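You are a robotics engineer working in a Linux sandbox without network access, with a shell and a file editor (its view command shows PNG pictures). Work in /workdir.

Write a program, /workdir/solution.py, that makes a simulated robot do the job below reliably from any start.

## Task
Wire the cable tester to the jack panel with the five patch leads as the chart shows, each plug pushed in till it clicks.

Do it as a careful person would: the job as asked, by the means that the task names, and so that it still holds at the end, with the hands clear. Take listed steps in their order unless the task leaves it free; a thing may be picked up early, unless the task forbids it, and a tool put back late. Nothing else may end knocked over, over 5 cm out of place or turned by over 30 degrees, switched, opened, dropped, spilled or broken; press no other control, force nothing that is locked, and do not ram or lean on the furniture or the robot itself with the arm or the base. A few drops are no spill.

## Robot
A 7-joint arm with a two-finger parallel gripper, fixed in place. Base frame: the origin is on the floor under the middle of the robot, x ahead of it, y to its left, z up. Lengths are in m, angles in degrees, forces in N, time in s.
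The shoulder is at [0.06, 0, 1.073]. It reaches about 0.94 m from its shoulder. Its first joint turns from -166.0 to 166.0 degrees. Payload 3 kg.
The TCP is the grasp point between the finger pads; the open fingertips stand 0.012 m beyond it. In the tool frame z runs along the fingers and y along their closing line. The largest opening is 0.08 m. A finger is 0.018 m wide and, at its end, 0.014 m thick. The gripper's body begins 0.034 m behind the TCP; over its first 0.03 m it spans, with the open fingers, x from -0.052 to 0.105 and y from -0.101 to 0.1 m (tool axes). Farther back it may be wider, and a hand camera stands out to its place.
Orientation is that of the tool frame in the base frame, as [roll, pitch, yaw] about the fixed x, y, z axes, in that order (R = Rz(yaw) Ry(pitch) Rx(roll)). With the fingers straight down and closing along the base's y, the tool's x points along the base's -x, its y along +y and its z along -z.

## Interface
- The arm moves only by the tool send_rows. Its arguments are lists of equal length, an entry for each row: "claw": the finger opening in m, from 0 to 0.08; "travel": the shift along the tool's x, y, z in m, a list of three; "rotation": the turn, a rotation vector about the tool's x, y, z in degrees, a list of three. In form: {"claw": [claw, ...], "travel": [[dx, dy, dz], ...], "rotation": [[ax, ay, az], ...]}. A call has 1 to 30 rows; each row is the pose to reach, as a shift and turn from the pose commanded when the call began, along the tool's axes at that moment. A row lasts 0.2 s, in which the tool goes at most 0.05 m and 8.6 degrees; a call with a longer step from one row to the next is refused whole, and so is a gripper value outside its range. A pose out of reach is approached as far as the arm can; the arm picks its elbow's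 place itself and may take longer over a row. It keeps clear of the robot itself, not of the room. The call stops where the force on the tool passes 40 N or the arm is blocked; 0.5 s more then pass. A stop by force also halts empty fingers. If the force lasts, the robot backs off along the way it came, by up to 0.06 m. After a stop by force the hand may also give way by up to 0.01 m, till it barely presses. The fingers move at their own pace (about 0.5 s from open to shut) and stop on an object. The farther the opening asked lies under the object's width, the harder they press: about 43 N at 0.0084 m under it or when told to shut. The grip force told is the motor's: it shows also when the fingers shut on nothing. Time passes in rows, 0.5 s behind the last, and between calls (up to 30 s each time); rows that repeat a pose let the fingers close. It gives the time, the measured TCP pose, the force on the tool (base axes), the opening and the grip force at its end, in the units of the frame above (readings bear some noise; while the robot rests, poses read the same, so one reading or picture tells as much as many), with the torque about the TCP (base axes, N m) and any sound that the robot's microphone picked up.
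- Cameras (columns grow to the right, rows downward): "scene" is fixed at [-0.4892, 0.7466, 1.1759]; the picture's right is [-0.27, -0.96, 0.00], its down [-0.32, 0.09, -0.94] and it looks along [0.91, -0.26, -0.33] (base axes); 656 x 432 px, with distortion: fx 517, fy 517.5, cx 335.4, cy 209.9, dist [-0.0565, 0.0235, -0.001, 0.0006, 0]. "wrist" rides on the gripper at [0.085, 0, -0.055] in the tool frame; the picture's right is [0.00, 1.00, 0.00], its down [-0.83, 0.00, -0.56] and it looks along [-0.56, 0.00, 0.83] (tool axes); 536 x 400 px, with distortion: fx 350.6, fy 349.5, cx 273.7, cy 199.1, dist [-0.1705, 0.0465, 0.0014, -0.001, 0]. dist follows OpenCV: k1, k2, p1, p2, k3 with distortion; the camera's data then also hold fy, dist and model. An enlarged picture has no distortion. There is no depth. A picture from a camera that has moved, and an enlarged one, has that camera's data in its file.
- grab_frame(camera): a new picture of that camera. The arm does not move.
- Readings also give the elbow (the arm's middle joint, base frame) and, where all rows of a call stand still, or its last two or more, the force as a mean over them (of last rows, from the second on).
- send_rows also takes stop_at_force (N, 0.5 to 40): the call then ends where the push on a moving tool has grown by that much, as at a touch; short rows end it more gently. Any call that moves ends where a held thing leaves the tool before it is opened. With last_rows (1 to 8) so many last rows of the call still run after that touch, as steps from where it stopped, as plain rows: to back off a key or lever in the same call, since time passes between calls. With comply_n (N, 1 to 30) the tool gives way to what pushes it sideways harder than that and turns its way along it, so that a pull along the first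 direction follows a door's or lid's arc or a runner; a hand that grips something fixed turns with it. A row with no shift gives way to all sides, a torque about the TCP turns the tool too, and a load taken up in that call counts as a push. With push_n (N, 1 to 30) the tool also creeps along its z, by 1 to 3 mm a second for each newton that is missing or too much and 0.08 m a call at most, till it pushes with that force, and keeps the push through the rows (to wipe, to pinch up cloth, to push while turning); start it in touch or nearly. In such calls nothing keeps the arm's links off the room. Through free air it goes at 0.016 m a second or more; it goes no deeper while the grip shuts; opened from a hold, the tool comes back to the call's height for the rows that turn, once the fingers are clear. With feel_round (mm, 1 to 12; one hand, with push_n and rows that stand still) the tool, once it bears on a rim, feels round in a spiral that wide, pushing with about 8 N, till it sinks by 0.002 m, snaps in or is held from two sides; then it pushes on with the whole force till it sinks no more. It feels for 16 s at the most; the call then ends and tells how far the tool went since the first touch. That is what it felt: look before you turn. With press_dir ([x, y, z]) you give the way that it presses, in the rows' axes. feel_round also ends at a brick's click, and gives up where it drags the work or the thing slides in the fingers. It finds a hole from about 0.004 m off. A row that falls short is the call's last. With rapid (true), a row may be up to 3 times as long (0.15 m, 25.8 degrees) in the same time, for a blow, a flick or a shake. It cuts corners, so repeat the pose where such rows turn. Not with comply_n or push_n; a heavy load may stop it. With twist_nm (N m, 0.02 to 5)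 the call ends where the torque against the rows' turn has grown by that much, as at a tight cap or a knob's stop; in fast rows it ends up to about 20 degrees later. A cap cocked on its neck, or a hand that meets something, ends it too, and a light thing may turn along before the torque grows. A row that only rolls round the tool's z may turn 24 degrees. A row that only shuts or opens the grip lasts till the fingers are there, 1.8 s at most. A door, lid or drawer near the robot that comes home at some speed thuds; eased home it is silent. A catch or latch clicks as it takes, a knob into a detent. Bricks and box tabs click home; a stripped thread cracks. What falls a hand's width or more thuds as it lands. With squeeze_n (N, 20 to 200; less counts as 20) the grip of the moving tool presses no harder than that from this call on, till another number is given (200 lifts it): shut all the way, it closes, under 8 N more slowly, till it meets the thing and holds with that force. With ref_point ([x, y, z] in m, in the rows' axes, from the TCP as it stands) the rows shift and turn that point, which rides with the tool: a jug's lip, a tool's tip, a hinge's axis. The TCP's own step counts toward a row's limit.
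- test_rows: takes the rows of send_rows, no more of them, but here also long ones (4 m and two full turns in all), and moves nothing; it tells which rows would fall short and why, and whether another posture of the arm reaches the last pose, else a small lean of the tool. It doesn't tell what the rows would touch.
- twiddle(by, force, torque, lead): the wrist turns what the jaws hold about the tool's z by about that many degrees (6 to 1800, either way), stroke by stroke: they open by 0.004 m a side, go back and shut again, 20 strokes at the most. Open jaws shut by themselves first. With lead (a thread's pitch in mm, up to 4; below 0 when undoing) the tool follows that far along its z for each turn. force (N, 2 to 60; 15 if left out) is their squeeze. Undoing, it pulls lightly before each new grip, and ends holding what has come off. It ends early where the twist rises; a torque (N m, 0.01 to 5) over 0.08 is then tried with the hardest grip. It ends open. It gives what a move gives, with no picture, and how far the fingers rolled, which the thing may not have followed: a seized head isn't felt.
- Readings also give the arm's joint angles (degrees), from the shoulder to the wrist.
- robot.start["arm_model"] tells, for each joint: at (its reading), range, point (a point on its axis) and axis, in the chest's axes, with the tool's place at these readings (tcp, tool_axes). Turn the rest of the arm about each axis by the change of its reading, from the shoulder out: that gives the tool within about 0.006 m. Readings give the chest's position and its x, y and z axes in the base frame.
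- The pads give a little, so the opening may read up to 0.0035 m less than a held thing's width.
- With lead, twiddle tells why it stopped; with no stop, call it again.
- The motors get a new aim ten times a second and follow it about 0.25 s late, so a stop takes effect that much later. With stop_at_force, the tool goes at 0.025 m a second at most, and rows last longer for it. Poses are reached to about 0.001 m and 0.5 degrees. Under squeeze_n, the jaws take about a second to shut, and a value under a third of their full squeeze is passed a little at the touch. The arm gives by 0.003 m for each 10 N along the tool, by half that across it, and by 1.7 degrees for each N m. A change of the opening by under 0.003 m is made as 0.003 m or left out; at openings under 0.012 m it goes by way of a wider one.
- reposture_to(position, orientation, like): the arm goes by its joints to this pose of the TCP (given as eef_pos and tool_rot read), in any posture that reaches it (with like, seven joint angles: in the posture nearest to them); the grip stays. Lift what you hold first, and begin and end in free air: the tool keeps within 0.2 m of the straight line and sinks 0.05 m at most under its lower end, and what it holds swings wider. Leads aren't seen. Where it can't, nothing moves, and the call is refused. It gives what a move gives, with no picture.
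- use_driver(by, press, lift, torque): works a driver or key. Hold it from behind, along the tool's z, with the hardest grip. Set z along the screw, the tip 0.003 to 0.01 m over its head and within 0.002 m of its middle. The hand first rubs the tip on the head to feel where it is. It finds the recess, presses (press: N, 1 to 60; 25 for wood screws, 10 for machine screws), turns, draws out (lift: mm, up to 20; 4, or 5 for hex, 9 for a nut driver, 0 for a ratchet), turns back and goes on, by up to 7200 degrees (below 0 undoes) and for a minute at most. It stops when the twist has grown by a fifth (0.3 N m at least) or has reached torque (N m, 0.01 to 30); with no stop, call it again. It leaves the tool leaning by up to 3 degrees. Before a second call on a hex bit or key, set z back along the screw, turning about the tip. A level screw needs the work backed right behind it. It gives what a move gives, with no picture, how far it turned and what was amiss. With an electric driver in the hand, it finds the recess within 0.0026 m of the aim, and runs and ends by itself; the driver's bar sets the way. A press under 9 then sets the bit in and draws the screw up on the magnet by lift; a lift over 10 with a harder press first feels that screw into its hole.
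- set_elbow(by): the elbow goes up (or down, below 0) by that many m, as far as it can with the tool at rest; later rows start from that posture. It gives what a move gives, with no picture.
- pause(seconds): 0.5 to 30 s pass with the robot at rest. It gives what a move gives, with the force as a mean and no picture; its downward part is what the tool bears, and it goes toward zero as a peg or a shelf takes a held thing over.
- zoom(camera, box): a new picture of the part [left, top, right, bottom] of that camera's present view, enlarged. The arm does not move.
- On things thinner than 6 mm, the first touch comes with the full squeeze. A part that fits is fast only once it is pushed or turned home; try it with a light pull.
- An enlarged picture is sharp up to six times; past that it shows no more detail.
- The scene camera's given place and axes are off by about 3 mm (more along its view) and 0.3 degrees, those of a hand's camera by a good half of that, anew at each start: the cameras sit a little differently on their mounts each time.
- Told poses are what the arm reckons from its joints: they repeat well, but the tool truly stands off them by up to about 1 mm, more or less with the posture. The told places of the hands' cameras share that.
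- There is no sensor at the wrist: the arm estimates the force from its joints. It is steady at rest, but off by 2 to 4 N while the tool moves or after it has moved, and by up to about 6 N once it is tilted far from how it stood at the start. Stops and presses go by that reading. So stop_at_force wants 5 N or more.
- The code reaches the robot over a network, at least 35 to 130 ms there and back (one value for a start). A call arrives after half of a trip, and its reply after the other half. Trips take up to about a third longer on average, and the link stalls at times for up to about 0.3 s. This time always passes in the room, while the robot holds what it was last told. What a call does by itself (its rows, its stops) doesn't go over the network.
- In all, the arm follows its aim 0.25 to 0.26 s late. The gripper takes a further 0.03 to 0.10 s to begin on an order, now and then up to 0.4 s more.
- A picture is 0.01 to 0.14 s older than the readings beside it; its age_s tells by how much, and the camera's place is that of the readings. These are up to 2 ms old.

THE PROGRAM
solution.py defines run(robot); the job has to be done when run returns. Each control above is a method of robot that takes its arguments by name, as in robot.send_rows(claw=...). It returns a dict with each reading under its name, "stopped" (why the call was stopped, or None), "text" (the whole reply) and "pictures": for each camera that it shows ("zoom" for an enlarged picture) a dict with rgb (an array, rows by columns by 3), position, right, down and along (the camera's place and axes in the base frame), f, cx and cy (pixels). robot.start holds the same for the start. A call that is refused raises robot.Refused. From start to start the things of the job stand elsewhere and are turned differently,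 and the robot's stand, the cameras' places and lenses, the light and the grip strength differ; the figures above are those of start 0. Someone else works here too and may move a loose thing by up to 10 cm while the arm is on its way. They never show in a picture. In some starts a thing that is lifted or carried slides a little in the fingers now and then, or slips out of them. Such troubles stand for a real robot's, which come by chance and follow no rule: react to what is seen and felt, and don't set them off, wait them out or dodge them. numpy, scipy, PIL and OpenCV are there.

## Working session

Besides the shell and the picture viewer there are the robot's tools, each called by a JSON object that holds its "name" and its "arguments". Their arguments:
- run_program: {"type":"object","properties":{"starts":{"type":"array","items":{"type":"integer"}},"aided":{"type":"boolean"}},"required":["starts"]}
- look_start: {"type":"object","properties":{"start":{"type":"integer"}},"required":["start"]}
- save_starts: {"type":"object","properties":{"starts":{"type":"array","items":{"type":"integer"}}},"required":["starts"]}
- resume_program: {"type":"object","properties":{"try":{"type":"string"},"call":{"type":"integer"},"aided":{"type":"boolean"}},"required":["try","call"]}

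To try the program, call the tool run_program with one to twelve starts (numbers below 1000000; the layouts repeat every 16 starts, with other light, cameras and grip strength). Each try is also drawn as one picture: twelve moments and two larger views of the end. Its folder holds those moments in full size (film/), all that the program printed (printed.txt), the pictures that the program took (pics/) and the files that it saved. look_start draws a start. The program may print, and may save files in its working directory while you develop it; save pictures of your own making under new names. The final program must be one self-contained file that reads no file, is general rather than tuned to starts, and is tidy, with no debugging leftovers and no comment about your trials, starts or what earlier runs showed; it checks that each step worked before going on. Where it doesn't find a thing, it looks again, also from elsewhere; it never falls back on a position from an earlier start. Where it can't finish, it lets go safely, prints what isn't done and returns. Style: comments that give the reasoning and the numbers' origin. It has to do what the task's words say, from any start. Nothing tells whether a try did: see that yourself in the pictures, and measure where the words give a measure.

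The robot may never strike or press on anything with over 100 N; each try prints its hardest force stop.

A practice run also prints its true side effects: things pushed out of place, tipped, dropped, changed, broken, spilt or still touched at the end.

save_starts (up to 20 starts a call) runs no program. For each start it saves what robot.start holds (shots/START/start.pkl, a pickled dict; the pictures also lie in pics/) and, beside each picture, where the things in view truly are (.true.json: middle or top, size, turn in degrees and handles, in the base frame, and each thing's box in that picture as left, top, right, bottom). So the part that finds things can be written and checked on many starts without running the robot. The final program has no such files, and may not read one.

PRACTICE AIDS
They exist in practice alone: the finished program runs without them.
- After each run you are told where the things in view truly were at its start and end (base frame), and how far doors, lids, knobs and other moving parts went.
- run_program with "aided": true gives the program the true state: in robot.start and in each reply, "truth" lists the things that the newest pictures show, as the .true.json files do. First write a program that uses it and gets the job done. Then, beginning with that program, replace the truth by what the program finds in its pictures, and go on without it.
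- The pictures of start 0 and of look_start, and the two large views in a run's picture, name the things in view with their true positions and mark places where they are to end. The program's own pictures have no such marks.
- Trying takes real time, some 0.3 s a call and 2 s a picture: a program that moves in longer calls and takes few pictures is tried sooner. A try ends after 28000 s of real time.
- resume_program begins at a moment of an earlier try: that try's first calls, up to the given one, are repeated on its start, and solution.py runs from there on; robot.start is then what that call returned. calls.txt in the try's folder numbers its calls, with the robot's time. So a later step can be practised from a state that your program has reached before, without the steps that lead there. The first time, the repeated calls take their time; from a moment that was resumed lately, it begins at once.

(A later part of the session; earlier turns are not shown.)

```bash
cd /workdir && cat dev/p4_plan.py dev/p7_choose.py
```

```text
# ------------------------------------------------------ plugs and the hand

# A plug's own axes start amid its body; x runs toward the nose. Sizes were
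# measured in close pictures.
BODY = np.array([0.013, 0.007, 0.0065])  # half length, half width, half height
NOSE_END, BOOT_END = 0.0265, -0.0245
# The TCP on a plug: the pads leave 6.5 mm of the body's front free, and end 2 mm over the bench.
GRIP_AT = np.array([-0.007, 0.0, 0.0105])
# Held by its 14 mm sides a plug reads 13.3 to 13.8 mm, by its 13 mm faces a
# millimetre less, and by two edges up to 19 mm.
HELD_FLAT, HELD_AT_ALL, HELD_CORD = (0.0129, 0.015), (0.011, 0.0195), (0.001, 0.007)


class Plug:
    def __init__(self, colour, middle, heading, score=1.0):
        self.colour, self.middle = colour, np.array(middle, float)
        self.heading, self.score = float(heading), score
        self.shine = 0.0  # its brightness against the mat

    @property
    def axes(self):
        return turned(self.heading)


class Grip:
    """A way to hold a plug by its sides. The hand leans toward the cord, with
    its camera over the cord (facing 0) or over the nose (facing 180)."""

    def __init__(self, facing, lean, higher=0.0):
        self.facing, self.lean, self.place = facing, lean, GRIP_AT + higher * UP

    def pose(self, middle, heading, pitch=0.0, roll=0.0):
        way = -1 if self.facing else 1
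        return Pose(middle + turned(heading, pitch, roll) @ self.place, heading + self.facing,
                    way * (self.lean + pitch), way * roll)


def block(low, high, step=0.012):
    """Points that fill a block."""
    return grid(*[np.linspace(a, b, int(np.ceil((b - a) / step)) + 1) for a, b in zip(low, high)])


# The hand above its fingers, in tool axes: body, the block at its back, camera
# with stalk, and the wrist's flange.
HAND = np.vstack([block((-0.022, -0.103, -0.05), (0.022, 0.103, -0.034)),
                  block((-0.031, -0.103, -0.11), (0.031, 0.103, -0.055), 0.02),
                  block((-0.052, -0.018, -0.082), (-0.028, 0.018, -0.0445)),
                  block((0.03, -0.012, -0.1), (0.073, 0.012, -0.075)),
                  grid([0.073], span(0.024, 0.012), [-0.0625]),
                  grid([0.095], span(0.024, 0.012), [-0.0485]),
                  grid([0.108], span(0.024, 0.012), [-0.0685]),
                  block((-0.06, -0.06, -0.22), (0.06, 0.06, -0.115), 0.03)])


def finger_points(claw):
    one = np.vstack([block((-0.009, claw / 2, -0.005), (0.009, claw / 2 + 0.0145, 0.0125), 0.006),
                     block((-0.011, claw / 2, -0.034), (0.011, claw / 2 + 0.026, -0.016))])
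    return np.vstack([one, one * (1, -1, 1)])


def gap_to(points, origin, axes, low, high):
    """The least distance from the points to a block with its own axes."""
    local = (points - origin) @ axes
    return np.linalg.norm(np.maximum(np.maximum(low - local, local - high), 0), axis=1).min()


def room_for(pose, claw, blocks):
    """How near the hand would come to the blocks; the bench counts for all but the fingers."""
    hand = pose.position + HAND @ pose.axes.T
    fingers = pose.position + finger_points(claw) @ pose.axes.T
    return min([hand[:, 2].min() - BENCH_Z]
               + [gap_to(np.vstack([hand, fingers]), *b) for b in blocks])


# ------------------------------------------------- choosing the next move

# With this grip the hand leans back far enough to clear the box at the jack.
WIRING_GRIP = Grip(0, 25)
# The pads turn a plug straight as they close. At 30 degrees that moves it 3.5 mm
# forward (by the square of the angle), and at 60 it all but slides out.
WIRING_SKEWS = (0, 15, -15, 30, -30)
# A twisted cord holds its plug up on an edge; a hand that is rolled can still
# take it by its sides. Its body then clears the bench by 7 mm, and the lower
# finger keeps it 3 mm higher on the plug.
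ROLLED_GRIP, ROLL = Grip(0, 25, 0.003), 20
OTHER_GRIPS = [WIRING_GRIP, Grip(180, -25), Grip(0, 0), Grip(180, 0), Grip(180, 25), Grip(0, -25)]

# A lead is stiff and keeps the shape of a V. Pushed about on the bench, its
# free plug would slide over the edge, so it is lifted till it hangs and then
# laid down along the boxes.
HANG_HEIGHT = 0.5    # of the held plug; the free one hangs 0.42 m lower
HANG_BEHIND = 0.085  # the free plug hangs so far behind the held one
LAY_TURN = 55.0      # the held plug points so far away from the landing place
LANDING_X = -0.125   # between the boxes and the bench's edge
SHIFT_LIFT = 0.06    # takes the fingers over the cords that are wired
LONGEST_SPAN = 0.29  # a free plug farther from the jack gets dragged to this


class Pinch:
    """How the fingers come down on a plug, or on its cord at a (point, heading)."""

    def __init__(self, plug, grip, skew, cord=None, roll=0):
        self.plug, self.grip, self.skew, self.on_cord = plug, grip, skew, cord is not None
        self.point, self.heading = cord or (plug.middle, plug.heading)
        heading, slant, lean = self.heading + skew, np.radians(abs(skew)), np.radians(abs(grip.lean))
        if self.on_cord:
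            # A cord is thin, so the fingers' lowest corner goes right down to the bench.
            height = BENCH_Z + 0.013 * np.cos(lean) + 0.009 * np.sin(lean)
            pose = grip.pose(self.point - GRIP_AT[0] * level(heading), heading).at_height(height)
            thick = 0.004
        else:
            ahead = 0.0035 * min((skew / 30) ** 2, 1) * level(plug.heading)
            thick = 0.019 if roll else 2 * BODY[1]
            pose = grip.pose(self.point + ahead + (thick / 2 - BODY[1]) * UP, heading, roll=roll)
        self.pose = pose.unwound()
        # The thing's width across the 18 mm of the pads, and some 5 mm of air each side.
        self.claw = (thick + 0.008) / np.cos(slant) + 0.018 * np.tan(slant) + 0.003


class Laying:
    """A way to lay a lead down: the held plug goes to a jack of `box`, and the
    free one lands `chord` m to the left (side 1) or right (side -1) of it."""

    def __init__(self, box, jack_y, side, chord):
        self.box, self.jack_y, self.side, self.chord = box, jack_y, side, chord
        self.turn = -LAY_TURN * side
        self.start = np.array([LANDING_X, jack_y + side * chord]) + HANG_BEHIND * level(self.turn)[:2]

    def way(self):
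        """The held plug's (x, y, height, turn, pitch) in the tester's axes. Up high the
        hand is kept upright, where the arm has the most room to move."""
        (x, y), end, upright = self.start, self.jack_y, -WIRING_GRIP.lean
        return [(x, y, HANG_HEIGHT, self.turn, upright),
                (x, y, 0.42, self.turn, upright),
                (-0.08, y + 0.55 * (end - y), 0.28, self.turn, upright),
                (-0.07, end, 0.16, 0.6 * self.turn, -15),
                (-0.05, end, 0.09, 0, 0)]


class Bench:
    """What the latest pictures show, and which moves that allows."""

    def __init__(self, tester, panel, chart):
        self.tester, self.panel, self.chart = tester, panel, chart
        self.boxes = (tester, panel)
        self.box_blocks = tester.blocks() + panel.blocks()
        # The chart stands somewhere behind the boxes; the hand keeps out of there.
        self.chart_block = (tester.origin, tester.axes, (0.12, -0.42, -0.05), (0.5, 0.18, 0.24))
        self.seated = {}  # (colour, box) -> the side on which that plug's partner was laid
        self.failed = []  # the poses of pinches that came to nothing
        self.sights, self.plan, self.plugs = [], None, []

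    def jack(self, colour, box):
        return box.jack(self.chart[colour][box is self.panel])

    def jack_y(self, colour, box):
        return self.tester.local(self.jack(colour, box))[1]

    def ends_in(self, colour):
        return [box for box in self.boxes if (colour, box) in self.seated]

    def loose(self, colour):
        return [plug for plug in self.plugs if plug.colour == colour]

    def holding(self, x, y, height, turn, pitch=0.0):
        """The hand's pose that has the held plug at a place in the tester's axes."""
        return WIRING_GRIP.pose(self.tester.point(x, y, height - JACK_HEIGHT),
                                self.tester.heading + turn, pitch).unwound()

    # Reading the pictures.

    def sight(self, view, pose, claw):
        hulls = [origin + block(low - 0.002, high + 0.002, 0.05) @ axes.T
                 for origin, axes, low, high in self.box_blocks]
        return Sight(view, hulls + np.split(pose.position + finger_points(claw) @ pose.axes.T, 2))

    def may_hold_plug(self, place):
        x, y, _ = self.tester.local(place)
        behind_boxes = x > 0.1 and -0.42 < y < 0.16
        return self.plan.inside(place) > -0.012 and x < 0.28 and not behind_boxes

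    def in_jack(self, plug, sight):
        """Whether a plug that seems to lie on the bench is really one up in a jack."""
        pixel = sight.view.project(plug.middle)
        there = sight.view.at_height(pixel, self.tester.origin[2])
        return any(np.linalg.norm(self.seat(*end) - there) < 0.015 for end in self.seated)

    def seat(self, colour, box):
        """The middle of a plug that is home: its body touches the bezel."""
        return self.jack(colour, box) - BODY[0] * box.axes[:, 0]

    def shown_in(self, colour, box, sight, most_bare):
        """Whether a picture shows the plug's colour where its body should be.
        Other leads may cross it, so only the bare bench or box speak against it."""
        points = self.seat(colour, box) + grid(np.arange(-0.014, 0.009, 0.002), span(0.004, 0.002),
                                               [0.004]) @ box.axes.T
        shown = sight.labels_at(points, True)
        return alike(shown, colour).mean() > 0.35 and np.isin(shown, (UNSEEN, MAT, OTHER)).mean() < most_bare

    def take_in(self, sights):
        self.sights, self.plan = sights, Plan(self.tester, sights)
        found = distinct([plug for sight in sights for plug in sight.plugs(self.may_hold_plug)
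                          if not self.in_jack(plug, sight)])
        due = {colour: 2 - len(self.ends_in(colour)) for colour in NAMES}
        # The count of the loose plugs settles what their brightness leaves open.
        pale = [plug for plug in found if plug.colour >= WHITE][:due[WHITE] + due[GREY]]
        whites = np.clip(sum(p.colour == WHITE for p in pale), len(pale) - due[GREY], due[WHITE])
        for k, plug in enumerate(sorted(pale, key=lambda p: -p.shine)):
            plug.colour = WHITE if k < whites else GREY
        self.plugs = pale + [plug for colour in (RED, YELLOW, BLUE)
                             for plug in [p for p in found if p.colour == colour][:due[colour]]]

    def across_jacks(self, colour):
        """Whether a loose lead hangs across the jacks. Pale ones do not stand out from the bezels."""
        count = 0
        for box in self.boxes if colour < WHITE else ():
            points = box.origin + grid([0.0], span(box.offsets[0] + 0.012, 0.002),
                                       span(0.014, 0.002)) @ box.axes.T
            sight = min(self.sights, key=lambda s: np.linalg.norm(s.view.project(box.origin) - s.view.centre))
            # The face and the bezels mirror the leads, but dimmer than the mat.
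            paint = sight.view.sample(sight.view.colour, sight.view.project(points))
            count += ((paint.max(1) > 0.95 * sight.mat_level) & (sight.labels_at(points, True) == colour)).sum()
        return count > 10

    # Where the hand can go.

    def hand_fits(self, pose, claw, margin=0.0):
        # A plug in a jack counts by its core, as the hand may pass it closer than a box.
        plugs = [(self.jack(colour, box), box.axes, (-0.034, -0.003, -JACK_HEIGHT), (0, 0.003, -0.002))
                 for colour, box in self.seated]
        return (pose.reach_left > margin and
                room_for(pose, claw, self.box_blocks + [self.chart_block] + plugs) > 0.006 + margin)

    def fingers_fit(self, pinch):
        """Whether nothing but the pinched thing lies under and between the fingers."""
        pose = pinch.pose
        tip = (pose.position + 0.0125 * pose.axes[:, 2]) * (1, 1, 0) + BENCH_Z * UP
        points = tip + grid(span(0.012, 0.002), span(pinch.claw / 2 + 0.016, 0.002),
                            [0.0]) @ turned(pose.heading).T
        x, y, _ = ((points - pinch.point) @ turned(pinch.heading)).T
        # Seen from aside, a plug's top shows up to 7 mm beyond its foot.
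        beside = np.abs(y) > (0.007 if pinch.on_cord else np.where(x > BOOT_END, 0.014, 0.009))
        return (self.plan.at(self.plan.leads, points[beside]) > 0).sum() < 3

    def fits(self, pinch):
        return (not any(pinch.pose.near(pose, 0.012, 18) for pose in self.failed)
                and self.fingers_fit(pinch) and self.hand_fits(pinch.pose, pinch.claw))

    def wiring_pinch(self, plug):
        """The straightest pinch with which this plug can go into a jack, or None."""
        return next(filter(self.fits, (Pinch(plug, WIRING_GRIP, s) for s in WIRING_SKEWS)), None)

    def cord_of(self, plug):
        """(point, heading) along the first 12 cm of a plug's cord, as far as it can be followed."""
        point, heading = plug.middle + BOOT_END * level(plug.heading), plug.heading
        turns = span(40, 2.5)
        for _ in range(10):
            fan = np.array([point - 0.012 * level(heading + turn) for turn in turns])
            runs, count = ndimage.label(alike(self.plan.at(self.plan.leads, fan), plug.colour))
            if count == 0:
                return
            # Where cords meet, this one is the one that goes on straightest.
            heading += min((turns[runs == k + 1].mean() for k in range(count)), key=abs)
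            point = point - 0.012 * level(heading)
            yield point, heading

    def free_place(self, plug, room):
        """Whether a plug could lie there and be taken for wiring."""
        length = plug.middle + np.outer(span(0.02, 0.01), level(plug.heading))
        return (self.plan.inside(plug.middle) > 0.04 and self.plan.at(room, length).min() > 0.03
                and all(np.linalg.norm(plug.middle - self.jack(plug.colour, box)) < LONGEST_SPAN + 0.02
                        for box in self.ends_in(plug.colour))
                and any(self.hand_fits(p.pose, p.claw, 0.012)
                        for p in (Pinch(plug, WIRING_GRIP, s) for s in WIRING_SKEWS)))

    def shifting(self, plug):
        """For a plug that lies badly: any pinch, and the shortest shift to a good place."""
        room = self.plan.room(plug.colour)
        others = [p.middle for p in self.plugs if np.linalg.norm(p.middle - plug.middle) > 0.012]
        shifts = [s for s in sorted(grid(span(0.16, 0.02), span(0.16, 0.02), [0.0]), key=np.linalg.norm)
                  if np.linalg.norm(s) > 0.025
                  and all(np.linalg.norm(plug.middle + s - other) > 0.05 for other in others)]
        good = (s for s in shifts if self.free_place(Plug(plug.colour, plug.middle + s, plug.heading), room))
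        shifts = list(itertools.islice(good, 6))
        # The straighter the pinch and the nearer to the plug, the surer the plug follows.
        ways = sorted(itertools.product(enumerate([None, *self.cord_of(plug)]), span(60, 15)),
                      key=lambda way: abs(way[1]) + 35 * np.sqrt(way[0][0]))
        pinches = (Pinch(plug, grip, skew, cord) for (_, cord), skew in ways for grip in OTHER_GRIPS)
        for pinch in filter(self.fits, pinches):
            for shift in shifts:
                if all(self.hand_fits(pinch.pose.shifted(by), pinch.claw)
                       for by in (shift / 2 + SHIFT_LIFT * UP, shift)):
                    return pinch, shift
        return None, None

    def any_pinch(self, plug):
        return self.wiring_pinch(plug) or self.shifting(plug)[0]

    # Which lead to begin, and how.

    def layings(self, colour, side):
        """(cost, laying) for each way to lay a lead whose free plug is on this side."""
        room = self.plan.room(colour)
        for box, chord in itertools.product(self.boxes, (0.22, 0.25, 0.28, 0.31, 0.34)):
            laying = Laying(box, self.jack_y(colour, box), side, chord)
            # The free plug ends 0.08 to 0.14 m before the boxes, within 3 cm of its span.
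            spans = np.arange(min(chord, LONGEST_SPAN) - 0.03, chord + 0.03, 0.01)
            ground = self.tester.origin + grid([-0.14, -0.11, -0.08], laying.jack_y + side * spans,
                                               [0.0]) @ self.tester.axes.T
            if self.holding(*laying.way()[0]).reach_left < 0.05 or self.plan.inside(ground).min() < 0.02:
                continue
            crowded = np.clip(1 - self.plan.at(room, ground) / 0.04, 0, 1).mean()
            # Laid away from the other box, the lead has to be turned over later.
            turned_over = (side > 0) != (box is self.panel)
            yield 12 * crowded + 1.0 * turned_over + 15 * abs(chord - 0.28), laying

    def burial(self, colour):
        """How many other loose plugs this lead would cover once it is wired. Those
        up to 7 cm beside it count in part, as the hand needs room there too."""
        left, right = (self.jack_y(colour, box) for box in self.boxes)
        places = (self.tester.local(p.middle) for p in self.plugs if p.colour != colour)
        return sum(np.clip(1 + min(y - right, left - y) / 0.07, 0, 1) for x, y, _ in places if x < 0)

    def openings(self):
        """(cost, plug, laying) for each way to begin a lead."""
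        for plug in self.plugs:
            pinch = self.wiring_pinch(plug)
            if self.any_pinch(plug) is None:
                continue
            cost = (4 if pinch is None else abs(pinch.skew) / 60) + 5 * self.burial(plug.colour)
            cost += 4 * sum(np.linalg.norm(pose.position - plug.middle) < 0.025 for pose in self.failed)
            # A lead that hangs across the jacks would be in the way of the others.
            cost -= 12 * self.across_jacks(plug.colour)
            # The V lies down without a twist when the free plug keeps to its side.
            sides = [np.sign((other.middle - plug.middle) @ plug.axes[:, 1])
                     for other in self.loose(plug.colour) if other is not plug]
            for side in sides or (-1, 1):
                for more, laying in self.layings(plug.colour, side):
                    yield cost + more + 2 * (not sides), plug, laying
```

```bash
cd /workdir && cat dev/p3_boxes.py dev/p5_see.py
```

```text
# ---------------------------------------------------- tester and jack panel

BENCH_Z = 0.74       # the bench's height; the touch at each grip makes up for a misfit
JACK_HEIGHT = 0.044  # of the jacks' middles over the bench
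JACK_PITCH = 0.036


class Box:
    """The tester or the panel. Its origin is amid the row of jacks, on the
    front of their bezels; x goes into the box and y to the left. The sizes
    were measured in rectified pictures."""

    def __init__(self, name, jacks, half_width, depth, top):
        self.name, self.half_width, self.depth, self.top = name, half_width, depth, top
        self.offsets = (np.arange(jacks)[::-1] - (jacks - 1) / 2) * JACK_PITCH
        self.origin, self.heading = None, None
        edges = []
        for y in self.offsets:
            # A bezel is a bright ring, 21.1 x 19.7 mm outside and 15.9 x 14.6 inside.
            for a, b, bright in ((0.01055, 0.00985, -1), (0.00793, 0.00728, 1)):
                for k in (-1, 1):
                    edges += [((0, y + k * a, -0.8 * b), (0, y + k * a, 0.8 * b), (0, k * bright, 0)),
                              ((0, y - 0.8 * a, k * b), (0, y + 0.8 * a, k * b), (0, 0, k * bright))]
        self.bezels = Outline(edges, 0.003)

    @property
    def axes(self):
        return turned(self.heading)

    def point(self, x=0.0, y=0.0, z=0.0):
        return self.origin + self.axes @ (x, y, z)

    def local(self, points):
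        return (points - self.origin) @ self.axes

    def jack(self, index):
        return self.point(y=self.offsets[index])

    def blocks(self):
        """The case and the strip by which it is screwed down, as (origin, axes, low, high)."""
        w, d = self.half_width + 0.002, self.depth
        return [(self.origin, self.axes, np.array(low), np.array(high)) for low, high in (
            ((0.0, -w, -JACK_HEIGHT), (d, w, self.top)),
            ((d / 2 - 0.016, -w - 0.018, -JACK_HEIGHT), (d / 2 + 0.016, w + 0.018, -0.04)))]

    def search(self, view, offsets, turns, width):
        """Go to the best of these shifts (own axes) and turns; gives its score."""
        origins = self.origin + offsets @ self.axes.T
        scores = np.array([edge_scores(view, self.bezels, origins, turned(self.heading + t), width)
                           for t in turns])
        t, k = np.unravel_index(scores.argmax(), scores.shape)
        self.origin, self.heading = origins[k], self.heading + turns[t]
        return scores.max()

    def fit(self, view):
        """Settle on the bezels in a picture; gives the share met of each jack's edges."""
        self.search(view, grid(span(0.004, 0.001), span(0.003, 0.001), span(0.003, 0.001)),
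                    span(2, 1), 1.0)
        found, met = fit_outline(view, self.bezels, lambda q: (q[:3], turned(q[3])),
                                 np.r_[self.origin, self.heading], [0.003] * 3 + [2.0], (2, 1.5, 1.5))
        self.origin, self.heading = found[:3], found[3]
        return met.reshape(len(self.offsets), -1).mean(1)


def orange_in(view):
    hue, saturation, value = cv2.split(cv2.cvtColor(view.colour / 255, cv2.COLOR_RGB2HSV))
    return (hue > 10) & (hue < 37) & (saturation > 0.6) & (value > 0.2)


def tester_glimpse(view):
    """The middle of the largest orange thing on the bench within reach, or None."""
    mask = cv2.morphologyEx(orange_in(view).astype(np.uint8), cv2.MORPH_OPEN, np.ones((5, 5)))
    count, _, stats, middles = cv2.connectedComponentsWithStats(mask)
    for k in 1 + np.argsort(-stats[1:, cv2.CC_STAT_AREA]):
        if stats[k, cv2.CC_STAT_AREA] > 300 and view.ray(middles[k])[2] < 0:
            place = view.at_height(middles[k], BENCH_Z + 0.07)
            if np.hypot(*(place - SHOULDER)[:2]) < 0.95:
                return place
    return None


def place_tester(tester, view, rough):
    """A first pose for the tester, from its orange top and front."""
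    w, d, top = tester.half_width, tester.depth, tester.top
    orange = np.vstack([grid([0.008, d - 0.008], span(w - 0.008, 0.023), [top]),
                        grid([0.0], span(w - 0.008, 0.023), [-0.035])])
    other = np.vstack([grid([d + 0.008], span(w, 0.025), [top]),
                       grid([0.03, 0.06, 0.09], [-w - 0.012, w + 0.012], [top]),
                       grid([0.0], span(w - 0.01, 0.0225), [-0.008, 0.026, -JACK_HEIGHT - 0.01])])
    layer = cv2.GaussianBlur(orange_in(view).astype(np.float32), (0, 0), 2.5)
    facing = heading_of(rough - SHOULDER)
    best = -np.inf
    for heading in facing + span(75, 3):
        axes = turned(heading)
        origins = (rough * (1, 1, 0) + grid(span(0.06, 0.005), span(0.06, 0.005), [0.0])
                   + (BENCH_Z + JACK_HEIGHT) * UP - axes[:, 0] * d / 2)
        shown = lambda points: view.sample(
            layer, view.project(origins[:, None] + points @ axes.T)).mean(1)
        scores = shown(orange) - shown(other)
        if scores.max() > best:
            best, tester.origin, tester.heading = scores.max(), origins[scores.argmax()], heading
    return best


# ---------------------------------------------------- leads in the pictures

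UNSEEN, MAT, OTHER, RED, YELLOW, BLUE, WHITE, GREY = range(8)
NAMES = {RED: "red", YELLOW: "yellow", BLUE: "blue", WHITE: "white", GREY: "grey"}
# In the green channel a grey plug is 1.35 to 1.55 times as bright as the mat
# round it, whatever the light, and a white one about twice.
WHITE_OVER_MAT = 1.65


def classify(colour):
    """A label for each pixel, and its brightness against the mat nearby."""
    hue, saturation, value = cv2.split(cv2.cvtColor(colour / 255, cv2.COLOR_RGB2HSV))
    labels = np.full(hue.shape, OTHER, np.uint8)
    lit = value > 0.08
    labels[lit & (hue > 120) & (hue < 188) & (saturation > 0.36)] = MAT
    labels[lit & (np.abs(wrap(hue)) < 16) & (saturation > 0.4)] = RED
    labels[lit & (hue > 33) & (hue < 75) & (saturation > 0.42)] = YELLOW
    labels[lit & (hue > 197) & (hue < 245) & (saturation > 0.42)] = BLUE
    mat = cv2.erode((labels == MAT).astype(np.float32), np.ones((3, 3)))
    # The floor is green too, but far darker than the mat.
    green = colour[..., 1]
    mat *= green > 0.6 * np.percentile(green[mat > 0], 75) if mat.any() else 0
    nearby = lambda layer: cv2.blur(cv2.blur(layer, (41, 41)), (41, 41)) + 1e-6
    ratio = green * nearby(mat) / nearby(mat * green + 1e-3)
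    ratio[green > 245] = 2.0  # only white outshines the camera's range
    pale = (labels == OTHER) & (saturation <= 0.4) & (ratio > 0.7)
    labels[pale] = np.where(cv2.dilate(ratio, np.ones((3, 3))) > WHITE_OVER_MAT, WHITE, GREY)[pale]
    return labels, ratio


def alike(labels, colour):
    """Where labels have this colour. White and grey count as one, as single
    pixels do not tell them apart."""
    return labels >= WHITE if colour >= WHITE else labels == colour


def cover(layer, pixels, value):
    """Paint the convex hull of the pixels."""
    hull = cv2.convexHull(np.round(16 * np.clip(pixels, -2000, 2000)).astype(np.int32))
    cv2.fillConvexPoly(layer, hull, value, shift=4)


def tube(x, radius):
    turns = np.linspace(0, 2 * np.pi, 8, endpoint=False)
    return np.c_[np.full(8, x), radius * np.cos(turns), radius * np.sin(turns)]


# The convex parts of a plug: body (its edges are rounded), boot, the first of the cord.
PLASTIC = [grid([-0.0127, 0.0127], [-0.0067, 0.0067], [-0.006, 0.006]),
           np.vstack([tube(-0.013, 0.005), tube(BOOT_END, 0.003)]),
           np.vstack([tube(BOOT_END, 0.002), tube(BOOT_END - 0.006, 0.002)])]
NOSE = grid([0.013, NOSE_END - 0.001], [-0.0058, 0.0058], [-0.004, 0.004])
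CELL = 0.00075  # m to a cell of the patches in which plugs are matched
STENCIL = 48    # cells from a stencil's middle to its rim
LEAST_SCORE = 0.6  # a clear plug gives 0.8 to 0.9, a shapeless blot about 0.5


def stencil(heading, slope, pale):
    """Weights for a plug's colour and for the mat; a perfect silhouette sums to 1.

    The silhouette is cast, along a line of sight with this slope, on the level
    of the plug's axis. The nose is a mirror: it may look like a pale plug, but
    never like the mat.
    """
    def cast(*parts):
        layer = np.zeros((2 * STENCIL + 1,) * 2, np.uint8)
        for part in parts:
            points = part @ turned(heading).T
            cover(layer, (points[:, :2] - slope * points[:, 2:]) / CELL + STENCIL, 1)
        return layer

    # The nose hides those parts of the body that are lower than its own top.
    nose_top = NOSE[:, 2].max()
    plastic = cast(*PLASTIC) & ~cast(NOSE) | cast(np.maximum(PLASTIC[0], (-1, -1, nose_top)))
    whole = cast(*PLASTIC, NOSE)
    cord = cast(np.vstack([tube(BOOT_END, 0.002), tube(BOOT_END - 0.012, 0.0035)]))
    round_it = cv2.dilate(whole, cv2.getStructuringElement(cv2.MORPH_ELLIPSE, (11, 11)))
    round_it[((whole if pale else plastic) | cord) > 0] = 0
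    nose = cast(NOSE[NOSE[:, 2] == nose_top]) & ~plastic
    return np.float32(np.dstack([plastic / plastic.sum() - round_it / round_it.sum(),
                                 -1.0 * pale * nose / plastic.sum()]))


class Sight:
    """A picture of the bench with a label for each pixel. `hulls` are the sets
    of points whose insides hide the bench: the boxes and the fingers."""

    def __init__(self, view, hulls):
        self.view = view
        self.all_labels, self.ratio = classify(view.colour)
        self.labels = self.all_labels.copy()
        self.mat_level = np.percentile(view.colour[..., 1] * (self.labels == MAT), 80)
        for points in hulls:
            cover(self.labels, view.project(points), UNSEEN)

    def labels_at(self, points, off_the_bench=False):
        pixels = self.view.project(points)
        column, row = np.moveaxis(np.clip(pixels + 0.5, 0, self.view.size - 1).astype(int), -1, 0)
        labels = self.all_labels if off_the_bench else self.labels
        return np.where(self.view.shows(pixels, 0), labels[row, column], UNSEEN)

    def slope_to(self, point):
        ray = point - self.view.origin
        return ray[:2] / ray[2]

    def layer(self, colour):
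        return np.float32(alike(self.labels, colour))

    def match(self, colour, near, headings, reach):
        """The plug that fits best within `reach` of a point."""
        cells = int(reach / CELL) + STENCIL
        patch = near + grid(*[np.arange(-cells, cells + 1) * CELL] * 2, [0.0])[:, (1, 0, 2)]
        layers = np.dstack([self.layer(colour), self.layer(MAT)])
        shown = self.view.sample(layers, self.view.project(patch)).reshape(2 * cells + 1, -1, 2)
        scores = np.array([cv2.matchTemplate(shown, stencil(h, self.slope_to(near), colour >= WHITE),
                                             cv2.TM_CCORR) for h in headings])
        k, row, column = np.unravel_index(scores.argmax(), scores.shape)
        shift = (np.array([column, row]) - cells + STENCIL) * CELL
        return Plug(colour, near + np.r_[shift, 0.0], headings[k], scores.max())

    def thick_spots(self, colour):
        """Places on the bench where the colour is far thicker than a cord."""
        view, spots = self.view, []
        thick = cv2.distanceTransform(np.uint8(self.layer(colour)), cv2.DIST_L2, 5)
        peaks = np.argwhere((thick > 2) & (thick == cv2.dilate(thick, np.ones((5, 5)))))
        for row, column in sorted(peaks, key=lambda p: -thick[tuple(p)]):
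            place = view.at_height((column, row), BENCH_Z + BODY[2])
            radius = thick[row, column] * (place - view.origin) @ view.axes[2] / view.focal[0]
            if 0.0045 < radius < 0.016 and all(np.linalg.norm(place - s) > 0.012 for s in spots):
                spots.append(place)
        return spots

    def cord_behind(self, plug):
        """How much of the first 2 cm of cord shows behind a plug, from 0 to 1."""
        fan = grid(np.arange(-0.03, -0.051, -0.004), span(0.4, 0.025), [0.0])
        fan[:, 1] *= fan[:, 0] + 0.015
        shown = self.view.sample(self.layer(plug.colour),
                                 self.view.project(plug.middle + fan @ plug.axes.T))
        return shown.reshape(6, -1).max(1).mean()

    def plug_near(self, colour, place):
        """The plug at a thick spot, or None."""
        rough = self.match(colour, place, np.arange(0, 360, 15.0), 0.016)
        if rough.score < LEAST_SCORE - 0.1:
            return None
        # A pale plug's nose looks much like its boot; the cord tells them apart.
        plug = max((self.match(colour, rough.middle, rough.heading + turn + span(12, 2), 0.005)
                    for turn in (0, 180)), key=lambda p: p.score + 0.2 * self.cord_behind(p))
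        # Half a plug may fit the wrong way round, so all of it has to show.
        ends = plug.middle + grid([-0.032, 0.0, 0.032], [-0.005, 0.005], [0.0]) @ plug.axes.T
        if plug.score < LEAST_SCORE or (self.labels_at(ends) == UNSEEN).any():
            return None
        top = plug.middle + grid(span(0.008, 0.002), span(0.003, 0.0015), [0.005]) @ plug.axes.T
        plug.shine = float(np.median(self.view.sample(self.ratio, self.view.project(top))))
        if colour >= WHITE:
            plug.colour = WHITE if plug.shine > WHITE_OVER_MAT else GREY
        return plug

    def plugs(self, wanted):
        """The plugs in this picture at places for which `wanted` holds."""
        found = [self.plug_near(colour, place) for colour in (RED, YELLOW, BLUE, WHITE)
                 for place in self.thick_spots(colour) if wanted(place)]
        return [plug for plug in found if plug]


class Plan:
    """The bench from above, in the tester's axes, out of several sights."""

    STEP = 0.002

    def __init__(self, tester, sights):
        self.tester = tester
        xs, ys = np.arange(-0.3, 0.3, self.STEP), np.arange(-0.85, 0.65, self.STEP)
        self.corner = np.array([xs[0], ys[0]])
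        points = tester.origin + grid(xs, ys, [0.003 - JACK_HEIGHT]) @ tester.axes.T
        labels, best = np.zeros(len(points), np.uint8), np.full(len(points), np.inf)
        for sight in sights:
            shown = sight.labels_at(points)
            away = np.linalg.norm(points - sight.view.origin, axis=1)
            take = (shown != UNSEEN) & (away < best)
            labels[take], best[take] = shown[take], away[take]
        self.labels = labels.reshape(len(xs), len(ys))

        def mat_between(values, strip, low, high):
            # The mat ends at the rim: 1 cm, so more than a cord, with hardly any of it.
            share = (strip == MAT).sum(1) / np.maximum((strip != UNSEEN).sum(1), 1)
            rim = values[ndimage.binary_opening(share < 0.2, np.ones(5))]
            return (rim[rim < low].max(initial=values[0]), rim[rim > high].min(initial=values[-1]))

        self.front = mat_between(xs, self.labels[:, np.abs(ys + 0.12) < 0.4], -0.08, 0.0)[0]
        self.ends = mat_between(ys, self.labels[(xs > self.front) & (xs < 0.1)].T, -0.42, 0.16)
        # The rim is as pale as a lead, and a few cells by themselves are a speck.
        leads = (self.labels >= RED) & ((self.labels < WHITE) | (
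            self.inside(points).reshape(self.labels.shape) > 0.008))
        parts, _ = ndimage.label(leads, np.ones((3, 3)))
        self.leads = self.labels * (leads & (np.bincount(parts.ravel())[parts] > 12))

    def inside(self, points):
        """How far points lie inside the mat's front and ends."""
        x, y, _ = np.moveaxis(self.tester.local(points), -1, 0)
        return np.minimum(x - self.front, np.minimum(y - self.ends[0], self.ends[1] - y))

    def at(self, layer, points):
        cells = np.round((self.tester.local(points)[..., :2] - self.corner) / self.STEP).astype(int)
        return layer[tuple(np.moveaxis(np.clip(cells, 0, np.array(layer.shape) - 1), -1, 0))]

    def room(self, own):
        """For each cell, how far it is to a lead other than the one of this colour."""
        others = (self.leads > 0) & ~ndimage.binary_dilation(self.leads == own, iterations=2)
        return ndimage.distance_transform_edt(~others) * self.STEP


def distinct(plugs):
    """The best of each plug's sightings, best first."""
    kept = []
    for plug in sorted(plugs, key=lambda p: -p.score):
        if all(np.linalg.norm(plug.middle - k.middle) > 0.012 for k in kept):
            kept.append(plug)
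    return kept
```

```bash
cd /workdir && cat dev/p6_chart.py dev/dbg.py dev/brief.py dev/common.py dev/sub.py; ls runs | tail -30; ls shots | head -30
```

```text
# --------------------------------------------------------------- the chart

LETTERS, DIGITS = "ABCDE", "123456"
# A plain bold typeface, as strokes through corners (column, row).
STROKES = {"A": "08 30 40 78,16 66", "B": "44 65 67 58 08 00 40 51 53 44 04",
           "C": "72 61 40 30 11 03 05 17 38 48 67 76", "D": "00 08 48 67 75 73 61 40 00",
           "E": "60 00 08 68,04 54", "1": "12 30 38,18 58", "2": "02 10 40 51 53 16 08 58",
           "3": "01 10 40 51 53 34 24,34 55 57 48 18 07", "4": "48 40 06 66",
           "5": "50 10 04 23 43 54 57 48 18 07", "6": "51 40 20 02 06 18 48 57 54 43 23 05"}
# The chart's layout in lengths of a colour bar, measured in rectified pictures:
ROW_PITCH = 0.135    # from row to row
GLYPH_OUT = 0.655    # from a bar's middle to its letter or digit
LEGIBLE = 0.75       # a clear sign has a likeness of 0.8 to 0.95


def standard(ink):
    """A glyph cut to its own size, blurred and scaled to unit length."""
    count, parts, stats, _ = cv2.connectedComponentsWithStats(np.uint8(ink > 0.5))
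    if count < 2:
        return np.zeros(24 * 24)
    x, y, w, h, _ = stats[1 + stats[1:, cv2.CC_STAT_AREA].argmax()]
    cut = cv2.getRectSubPix(np.float32(ink), (int(1.2 * w) + 1, int(1.2 * h) + 1),
                            (x + (w - 1) / 2, y + (h - 1) / 2))
    small = cv2.GaussianBlur(cv2.resize(cut, (24, 24), interpolation=cv2.INTER_AREA), (0, 0), 1.0)
    return unit(small.ravel() - small.mean() + 1e-9)


def drawn(sign):
    ink = np.zeros((100, 100), np.uint8)
    for stroke in STROKES[sign].split(","):
        corners = np.array([[int(c) for c in corner] for corner in stroke.split()])
        cv2.polylines(ink, [20 + 7 * corners], False, 1, 10)
    return standard(ink)


def read_signs(view, places, right, down, signs):
    """Which of the signs stands at each place, none twice, and the worst likeness.

    `right` and `down` span half of the cell that holds a sign.
    """
    cell = grid(*[np.linspace(-1, 1, 60)] * 2) @ np.array([down, right])
    shapes = []
    for place in places:
        grey = view.sample(view.grey, view.project(place + cell)).reshape(60, 60)
        ground = np.median(grey)
        ink = np.abs(grey - ground)
        shapes.append(standard(np.minimum(ink / (np.percentile(ink, 97) + 1e-6), 1.0)))
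    likeness = np.array(shapes) @ np.array([drawn(sign) for sign in signs]).T
    rows, chosen = linear_sum_assignment(-likeness)
    return chosen, likeness[rows, chosen].min()


def bar_ends(view, mask):
    """The pixels of the two ends of the largest bar in a mask, left one first, or None."""
    # Closing bridges the lettering on the bar, opening drops the cords.
    mask = cv2.morphologyEx(np.uint8(mask), cv2.MORPH_CLOSE, np.ones((5, 21)))
    mask = cv2.morphologyEx(mask, cv2.MORPH_OPEN, np.ones((5, 5)))
    for contour in sorted(cv2.findContours(mask, cv2.RETR_EXTERNAL, cv2.CHAIN_APPROX_NONE)[0],
                          key=cv2.contourArea, reverse=True):
        corners = cv2.boxPoints(cv2.minAreaRect(contour))
        sides = np.linalg.norm(corners - np.roll(corners, -1, 0), axis=1)
        if sides.max() > 5 * sides.min() and cv2.contourArea(contour) > 0.6 * sides[0] * sides[1]:
            ends = (corners + np.roll(corners, -1, 0))[np.argmin(sides[:2])::2] / 2
            rays = view.ray(ends)
            return ends if np.cross(rays[0], rays[1])[2] < 0 else ends[::-1]
    return None


def read_chart(view):
    """{colour: (number of the letter, number of the digit)}, counted from 0, or None.

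    The three strong colours give the sheet's pose for each guess of their
    rows; the right guess is the one under which all ten signs can be read.
    """
    labels, _ = classify(view.colour)
    strong = (RED, YELLOW, BLUE)
    ends = [bar_ends(view, labels == colour) for colour in strong]
    if any(e is None for e in ends):
        return None
    flat = (view.ray(np.vstack(ends)) @ view.axes.T)[:, :2].copy()
    best, chart = LEGIBLE, None
    for rows in itertools.permutations(range(5), 3):
        sheet = np.array([(x, row * ROW_PITCH, 0.0) for row in rows for x in (-0.5, 0.5)])
        _, turn, shift = cv2.solvePnP(sheet, flat, np.eye(3), None, flags=cv2.SOLVEPNP_SQPNP)
        # The sheet's true size is not known, and not needed to find its pixels.
        right, down, back = cv2.Rodrigues(turn)[0].T @ view.axes
        origin = view.origin + shift.ravel() @ view.axes
        misses = view.project(origin + sheet[:, :2] @ [right, down]) - np.vstack(ends)
        if np.abs(misses).max() > 4 or back @ (origin - view.origin) < 0:
            continue
        middles = origin + np.outer(np.arange(5) * ROW_PITCH, down)
        cell = (0.11 * right, ROW_PITCH / 2 * down)
        letters, first = read_signs(view, middles - GLYPH_OUT * right, *cell, LETTERS)
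        digits, second = read_signs(view, middles + GLYPH_OUT * right, *cell, DIGITS)
        if min(first, second) > best:
            # Of the two other bars, the brighter is the white one.
            paint = lambda row: np.median(view.sample(view.grey, view.project(
                middles[row] + np.outer(span(0.45, 0.01), right))))
            pale = sorted(set(range(5)) - set(rows), key=paint, reverse=True)
            best = min(first, second)
            chart = {colour: (int(letters[row]), int(digits[row]))
                     for colour, row in zip(strong + (WHITE, GREY), list(rows) + pale)}
    return chart


# ================= practice add-on (not part of the final program)
import pickle, time
T0=time.process_time()
DBG=dict(n=0,truth=[],t0=time.time())
def _J(a): return str(np.round(a.reply['joint angles']).astype(int).tolist()).replace(' ','')
def _mm(B,p): return np.round(B.tester.local(np.array(p))*1000).astype(int).tolist()
def _keep(tag,job,v):
    DBG['n']+=1;arm=job.arm;B=job.bench
    pickle.dump(dict(rgb=v.rgb,position=v.origin,right=v.axes[0],down=v.axes[1],along=v.axes[2],f=v.focal[0],fy=v.focal[1],cx=v.centre[0],cy=v.centre[1],dist=v.dist,tcp=arm.pose.position,axes=arm.axes,width=arm.width,truth=DBG['truth'],
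        T=B and (B.tester.origin,B.tester.heading),P=B and (B.panel.origin,B.panel.heading),seated=B and {(c,b.name):s for (c,b),s in B.seated.items()}),open(f"{DBG['n']:03d}_{tag}.pkl",'wb'))
def _look(self):
    r=self.robot.grab_frame(camera='wrist');DBG['truth']=r.get('truth',[])
    v=View(r['pictures']['wrist'],self.axes@self.camera_shift);_keep('L',DBG['job'],v);return v
Arm.look=_look
def _true(colour,near):
    ts=[t for t in DBG['truth'] if t['name']==NAMES[colour]+' patch plug']
    return min(ts,key=lambda t:np.linalg.norm(t['centre']-near),default=None)
def _wrap(cls,name,before=None,after=None):
    f=getattr(cls,name)
    def g(self,*a,**k):
        if before: before(self,*a)
        r=f(self,*a,**k)
        if after: after(self,r,*a)
        return r
    setattr(cls,name,g)
def _log(*a):
    open('log.txt','a').write(f"[{DBG['job'].arm.reply['t']:.0f}s #{DBG['n']} c{DBG['calls']}] "+' '.join(str(x) for x in a)+'\n')
DBG['calls']=0
class _Spy:
    def __init__(s,r): s.r=r
    def __getattr__(s,n):
        v=getattr(s.r,n)
        if n in ('start','Refused'): return v
        def g(**k):
            DBG['calls']+=1
            try: r=v(**k)
            except s.r.Refused as e: _log('REFUSED',n,e);raise
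            if 'joint angles' in r: open('joints.txt','a').write(f"{DBG['calls']} {n} {np.round(r['joint angles']).astype(int).tolist()} {r['eef_pos']} {r['wrist_force']}\n")
            if n=='pause' and 'truth' in s.r.start: DBG['calls']+=1;s.r.grab_frame(camera='scene')
            if n=='reposture_to': DBG['rep']=DBG.get('rep',0)+1
            if r.get('stopped') and n!='test_rows':
                key=__import__('re').sub(r'[0-9.]+','#',r['stopped'])
                DBG.setdefault('why',collections.Counter())[key[:90]]+=1
                if not ('stop_at_force' in k or 'push_n' in k) or 'passed' in key or 'block' in key or DBG['why'][key[:90]]==1: _log('STOPPED',n,[x for x in k if x not in ('claw','travel','rotation')],r['stopped'][:130],r['wrist_force'],r['eef_pos'])
            if 'heard' in r['text'] and 'snap' not in r['text']: _log('HEARD',[l for l in r['text'].split('\n') if 'heard' in l])
            return r
        return g
_init=Job.__init__
def _i(self,robot): DBG['job']=self;_init(self,_Spy(robot))
Job.__init__=_i
def _sv(j,r):
    B=j.bench;_log('survey',len(B.sights),'seated',''.join(NAMES[c][0]+b.name[0].upper()+' ' for c,b in B.seated),'|',' '.join(f"{NAMES[p.colour][0]}{_mm(B,p.middle)[:2]}h{wrap(p.heading-B.tester.heading):.0f}" for p in sorted(B.plugs,key=lambda p:p.colour)).replace(', ',','))
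_wrap(Job,'survey',after=_sv)
def _lc(j,r,plug,h):
    t=_true(plug.colour,plug.middle)
    _log(' close',NAMES[plug.colour],'sc',round(r.score,2),'moved',np.round((r.middle-plug.middle)@plug.axes*1000,1)[:2],*(['err',np.round((r.middle-t['centre'])@r.axes*1000+(1,0,0),1),round(wrap(r.heading-t['yaw']-90)),'size',t['size'],'tilt',t['tilt'],t['foot_top_z']] if t else []))
_wrap(Job,'look_closely',after=_lc)
_wrap(Job,'take',before=lambda j,p:_log(' take',NAMES[p.plug.colour],p.grip.facing,p.grip.lean,'skew',p.skew,'cord'*p.on_cord,'twist',round(p.pose.twist),*(['roll',p.pose.roll] if p.pose.roll else [])),after=lambda j,r,p:_log('  w',j.arm.width,'F',j.arm.reply['grasp_force'],'dz',round((j.arm.pose.position[2]-p.pose.position[2])*1000,1),_J(j.arm)))
_wrap(Job,'lay',before=lambda j,l:_log(' lay',l.box.name,l.side,l.chord))
_wrap(Job,'set_down',before=lambda j,p:_log(' set down',_mm(j.bench,p.position)))
_wrap(Job,'unplug',before=lambda j,c,b:_log(' UNPLUG',NAMES[c],b.name))
def _pre(arm,d,f,s):
    j=DBG['job']
    if 'truth' in j.robot.start:
        arm.look();want=arm.pose.position-(turned(heading_of(d),arm.pose.tilt-25)@GRIP_AT)
        t=_true(j.held.plug.colour,want)
        if t: _log('  in hand',np.round((t['centre']-want)@turned(heading_of(d))*1000-(1,0,0),1),'tilt',t['tilt'],'yaw',round(wrap(t['yaw']+90-heading_of(d))),'w',arm.width)
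    DBG['p0']=arm.pose.position
def _post(arm,r,d,f,s):
    _log('  push',f,s,r,np.round((arm.pose.position-DBG['p0'])@turned(heading_of(d))*1000,1),_J(arm),'' if r else str(arm.reply['stopped'])[18:70])
_wrap(Arm,'push',_pre,_post)
def _mv(arm,r,*way):
    if not r and not arm.reply['stopped']: _log('  short',np.round((way[-1].position-arm.pose.position)*1000),round(way[-1].heading-arm.pose.heading),_J(arm))
_wrap(Arm,'move',after=_mv)
_print=print
def print(*a): _log('PRINT',*a);_print(*a)
_run=run
def run(robot):
    try: _run(robot)
    finally: _log('end; real',round(time.time()-DBG['t0']),'cpu',round(time.process_time()-T0),'repostures',DBG.get('rep'),dict(DBG.get('why',{})))
# brief.py run/start colour : compact history of one lead
import sys,re
run=sys.argv[1].replace('/','_start');c=sys.argv[2];on=False;out=[];cur=''
for l in open(f'/workdir/runs/{run}/log.txt'):
    n=re.match(r'\[\d+s #(\d+) c(\d+)\]',l);l=l.split('] ',1)[1].strip()
    if l.startswith('survey'):
        if on: out.append(cur)
        on=False;cur=f"c{n[2]} "+''.join(re.findall(r' %s[TP]'%c[0],l.split('|')[0]))+''.join(re.findall(r' %s\[\S+'%c[0],l.split('|')[1]))+' >';continue
    if c in l: on=True
    m=re.match(r'close \w+ sc (\S+).*tilt (\d+) \[(\S+), (\S+)\]',l)
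    if m: cur+=f" #{n[1]} t{m[2]} top{float(m[4])*1000-740:.0f}"
    elif l.startswith('take'): cur+=' '+','.join(l.replace('skew','').replace('twist ','tw').split()[2:])
    elif l.startswith('w '): cur+=f" w{float(l.split()[1])*1000:.1f}"
    elif l.startswith('lay'): cur+=' L'+l[4].upper()+l.split(' ',2)[2].replace('.0 ','/')
    elif l.startswith('push'): cur+=' p'+l.split()[3][0]+l.split('[')[1].split()[0]
    elif l.startswith('in hand'): cur+=' ih'+re.sub(r'\s+',',',l[8:].split(' w ')[0].replace('tilt ','t').replace('yaw ','y'))
    elif l.startswith('PRINT'): cur+=' !'+l.replace(c,'').replace('the ','').replace(' plug','')[23:50]
    elif l.startswith('set down'): cur+=' sd'
    elif l.startswith(('UNPLUG','short','HEARD')): cur+=' '+l[:6]
print('\n'.join(out))
import sys,pickle,glob,time,os;sys.path.insert(0,'/workdir/dev')
from lib import *
np.set_printoptions(linewidth=200,suppress=True,precision=3)
RUNS=sorted(glob.glob('/workdir/runs/009*')+glob.glob('/workdir/runs/01[01]*'),key=lambda r:int(r.split('start')[1])%16)
CH={WHITE:(2,0),YELLOW:(0,1),RED:(1,4),BLUE:(3,5),GREY:(4,2)}
def pose_of(d):
    h,ro,dip=Rotation.from_matrix(d['axes']@np.diag([-1.,1,-1])).as_euler('ZXY',degrees=True);return Pose(d['tcp'],h,-dip,ro)
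def boxes(t,p):
    T=Box('tester',5,.101,.1,.062);T.origin,T.heading=t;P=Box('panel',6,.113,.05,.049);P.origin,P.heading=p;return T,P
def first(L):
    r=RUNS[L];a,b=[pickle.load(open(r+f'/{n}.pkl','rb')) for n in ('L3','L4')]
    B=Bench(*boxes((a['origin'],a['heading']),(b['origin'],b['heading'])),CH)
    ds=[pickle.load(open(r+f'/{o}.pkl','rb')) for o in ('O0','O1','O2')]
    B.sights=[B.sight(View(d),pose_of(d),0.08) for d in ds];return B
def load(run,ns):
    ds=[pickle.load(open(glob.glob(f'/workdir/runs/{run}/{n:03d}_L.pkl')[0],'rb')) for n in ns]
    B=Bench(*boxes(ds[0]['T'],ds[0]['P']),CH)
    B.seated={(c,B.tester if b=='tester' else B.panel):s for (c,b),s in ds[-1]['seated'].items()}
    return B,[B.sight(View(d),pose_of(d),d['width']) for d in ds],ds
PAL=np.array([(0,0,0),(20,90,60),(90,60,90),(255,0,0),(255,255,0),(0,80,255),(255,255,255),(140,140,140)],np.uint8)
def sub(path,pairs):
    s=open(path).read()
    for a,b in pairs:
        if isinstance(a,tuple):
            i=s.index(a[0]);j=s.index(a[1],i) if a[1] else len(s);s=s[:i]+b+s[j:]
        else:
            assert s.count(a)==1,(path,a,s.count(a));s=s.replace(a,b)
    open(path,'w').write(s)
021_start0
021_start1
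021_start2
021_start4
021_start5
021_start6
021_start7
021_start8
022_start0
022_start1
022_start10
022_start11
022_start12
022_start13
022_start14
022_start15
022_start5
022_start6
022_start7
022_start9
023_start3
024_start12
025_start48
025_start49
025_start52
025_start57
025_start59
025_start60
025_start61
025_start63
0
1
10
11
12
13
14
15
16
17
18
19
2
20
21
22
23
24
25
26
27
28
29
3
30
31
32
33
34
35
```

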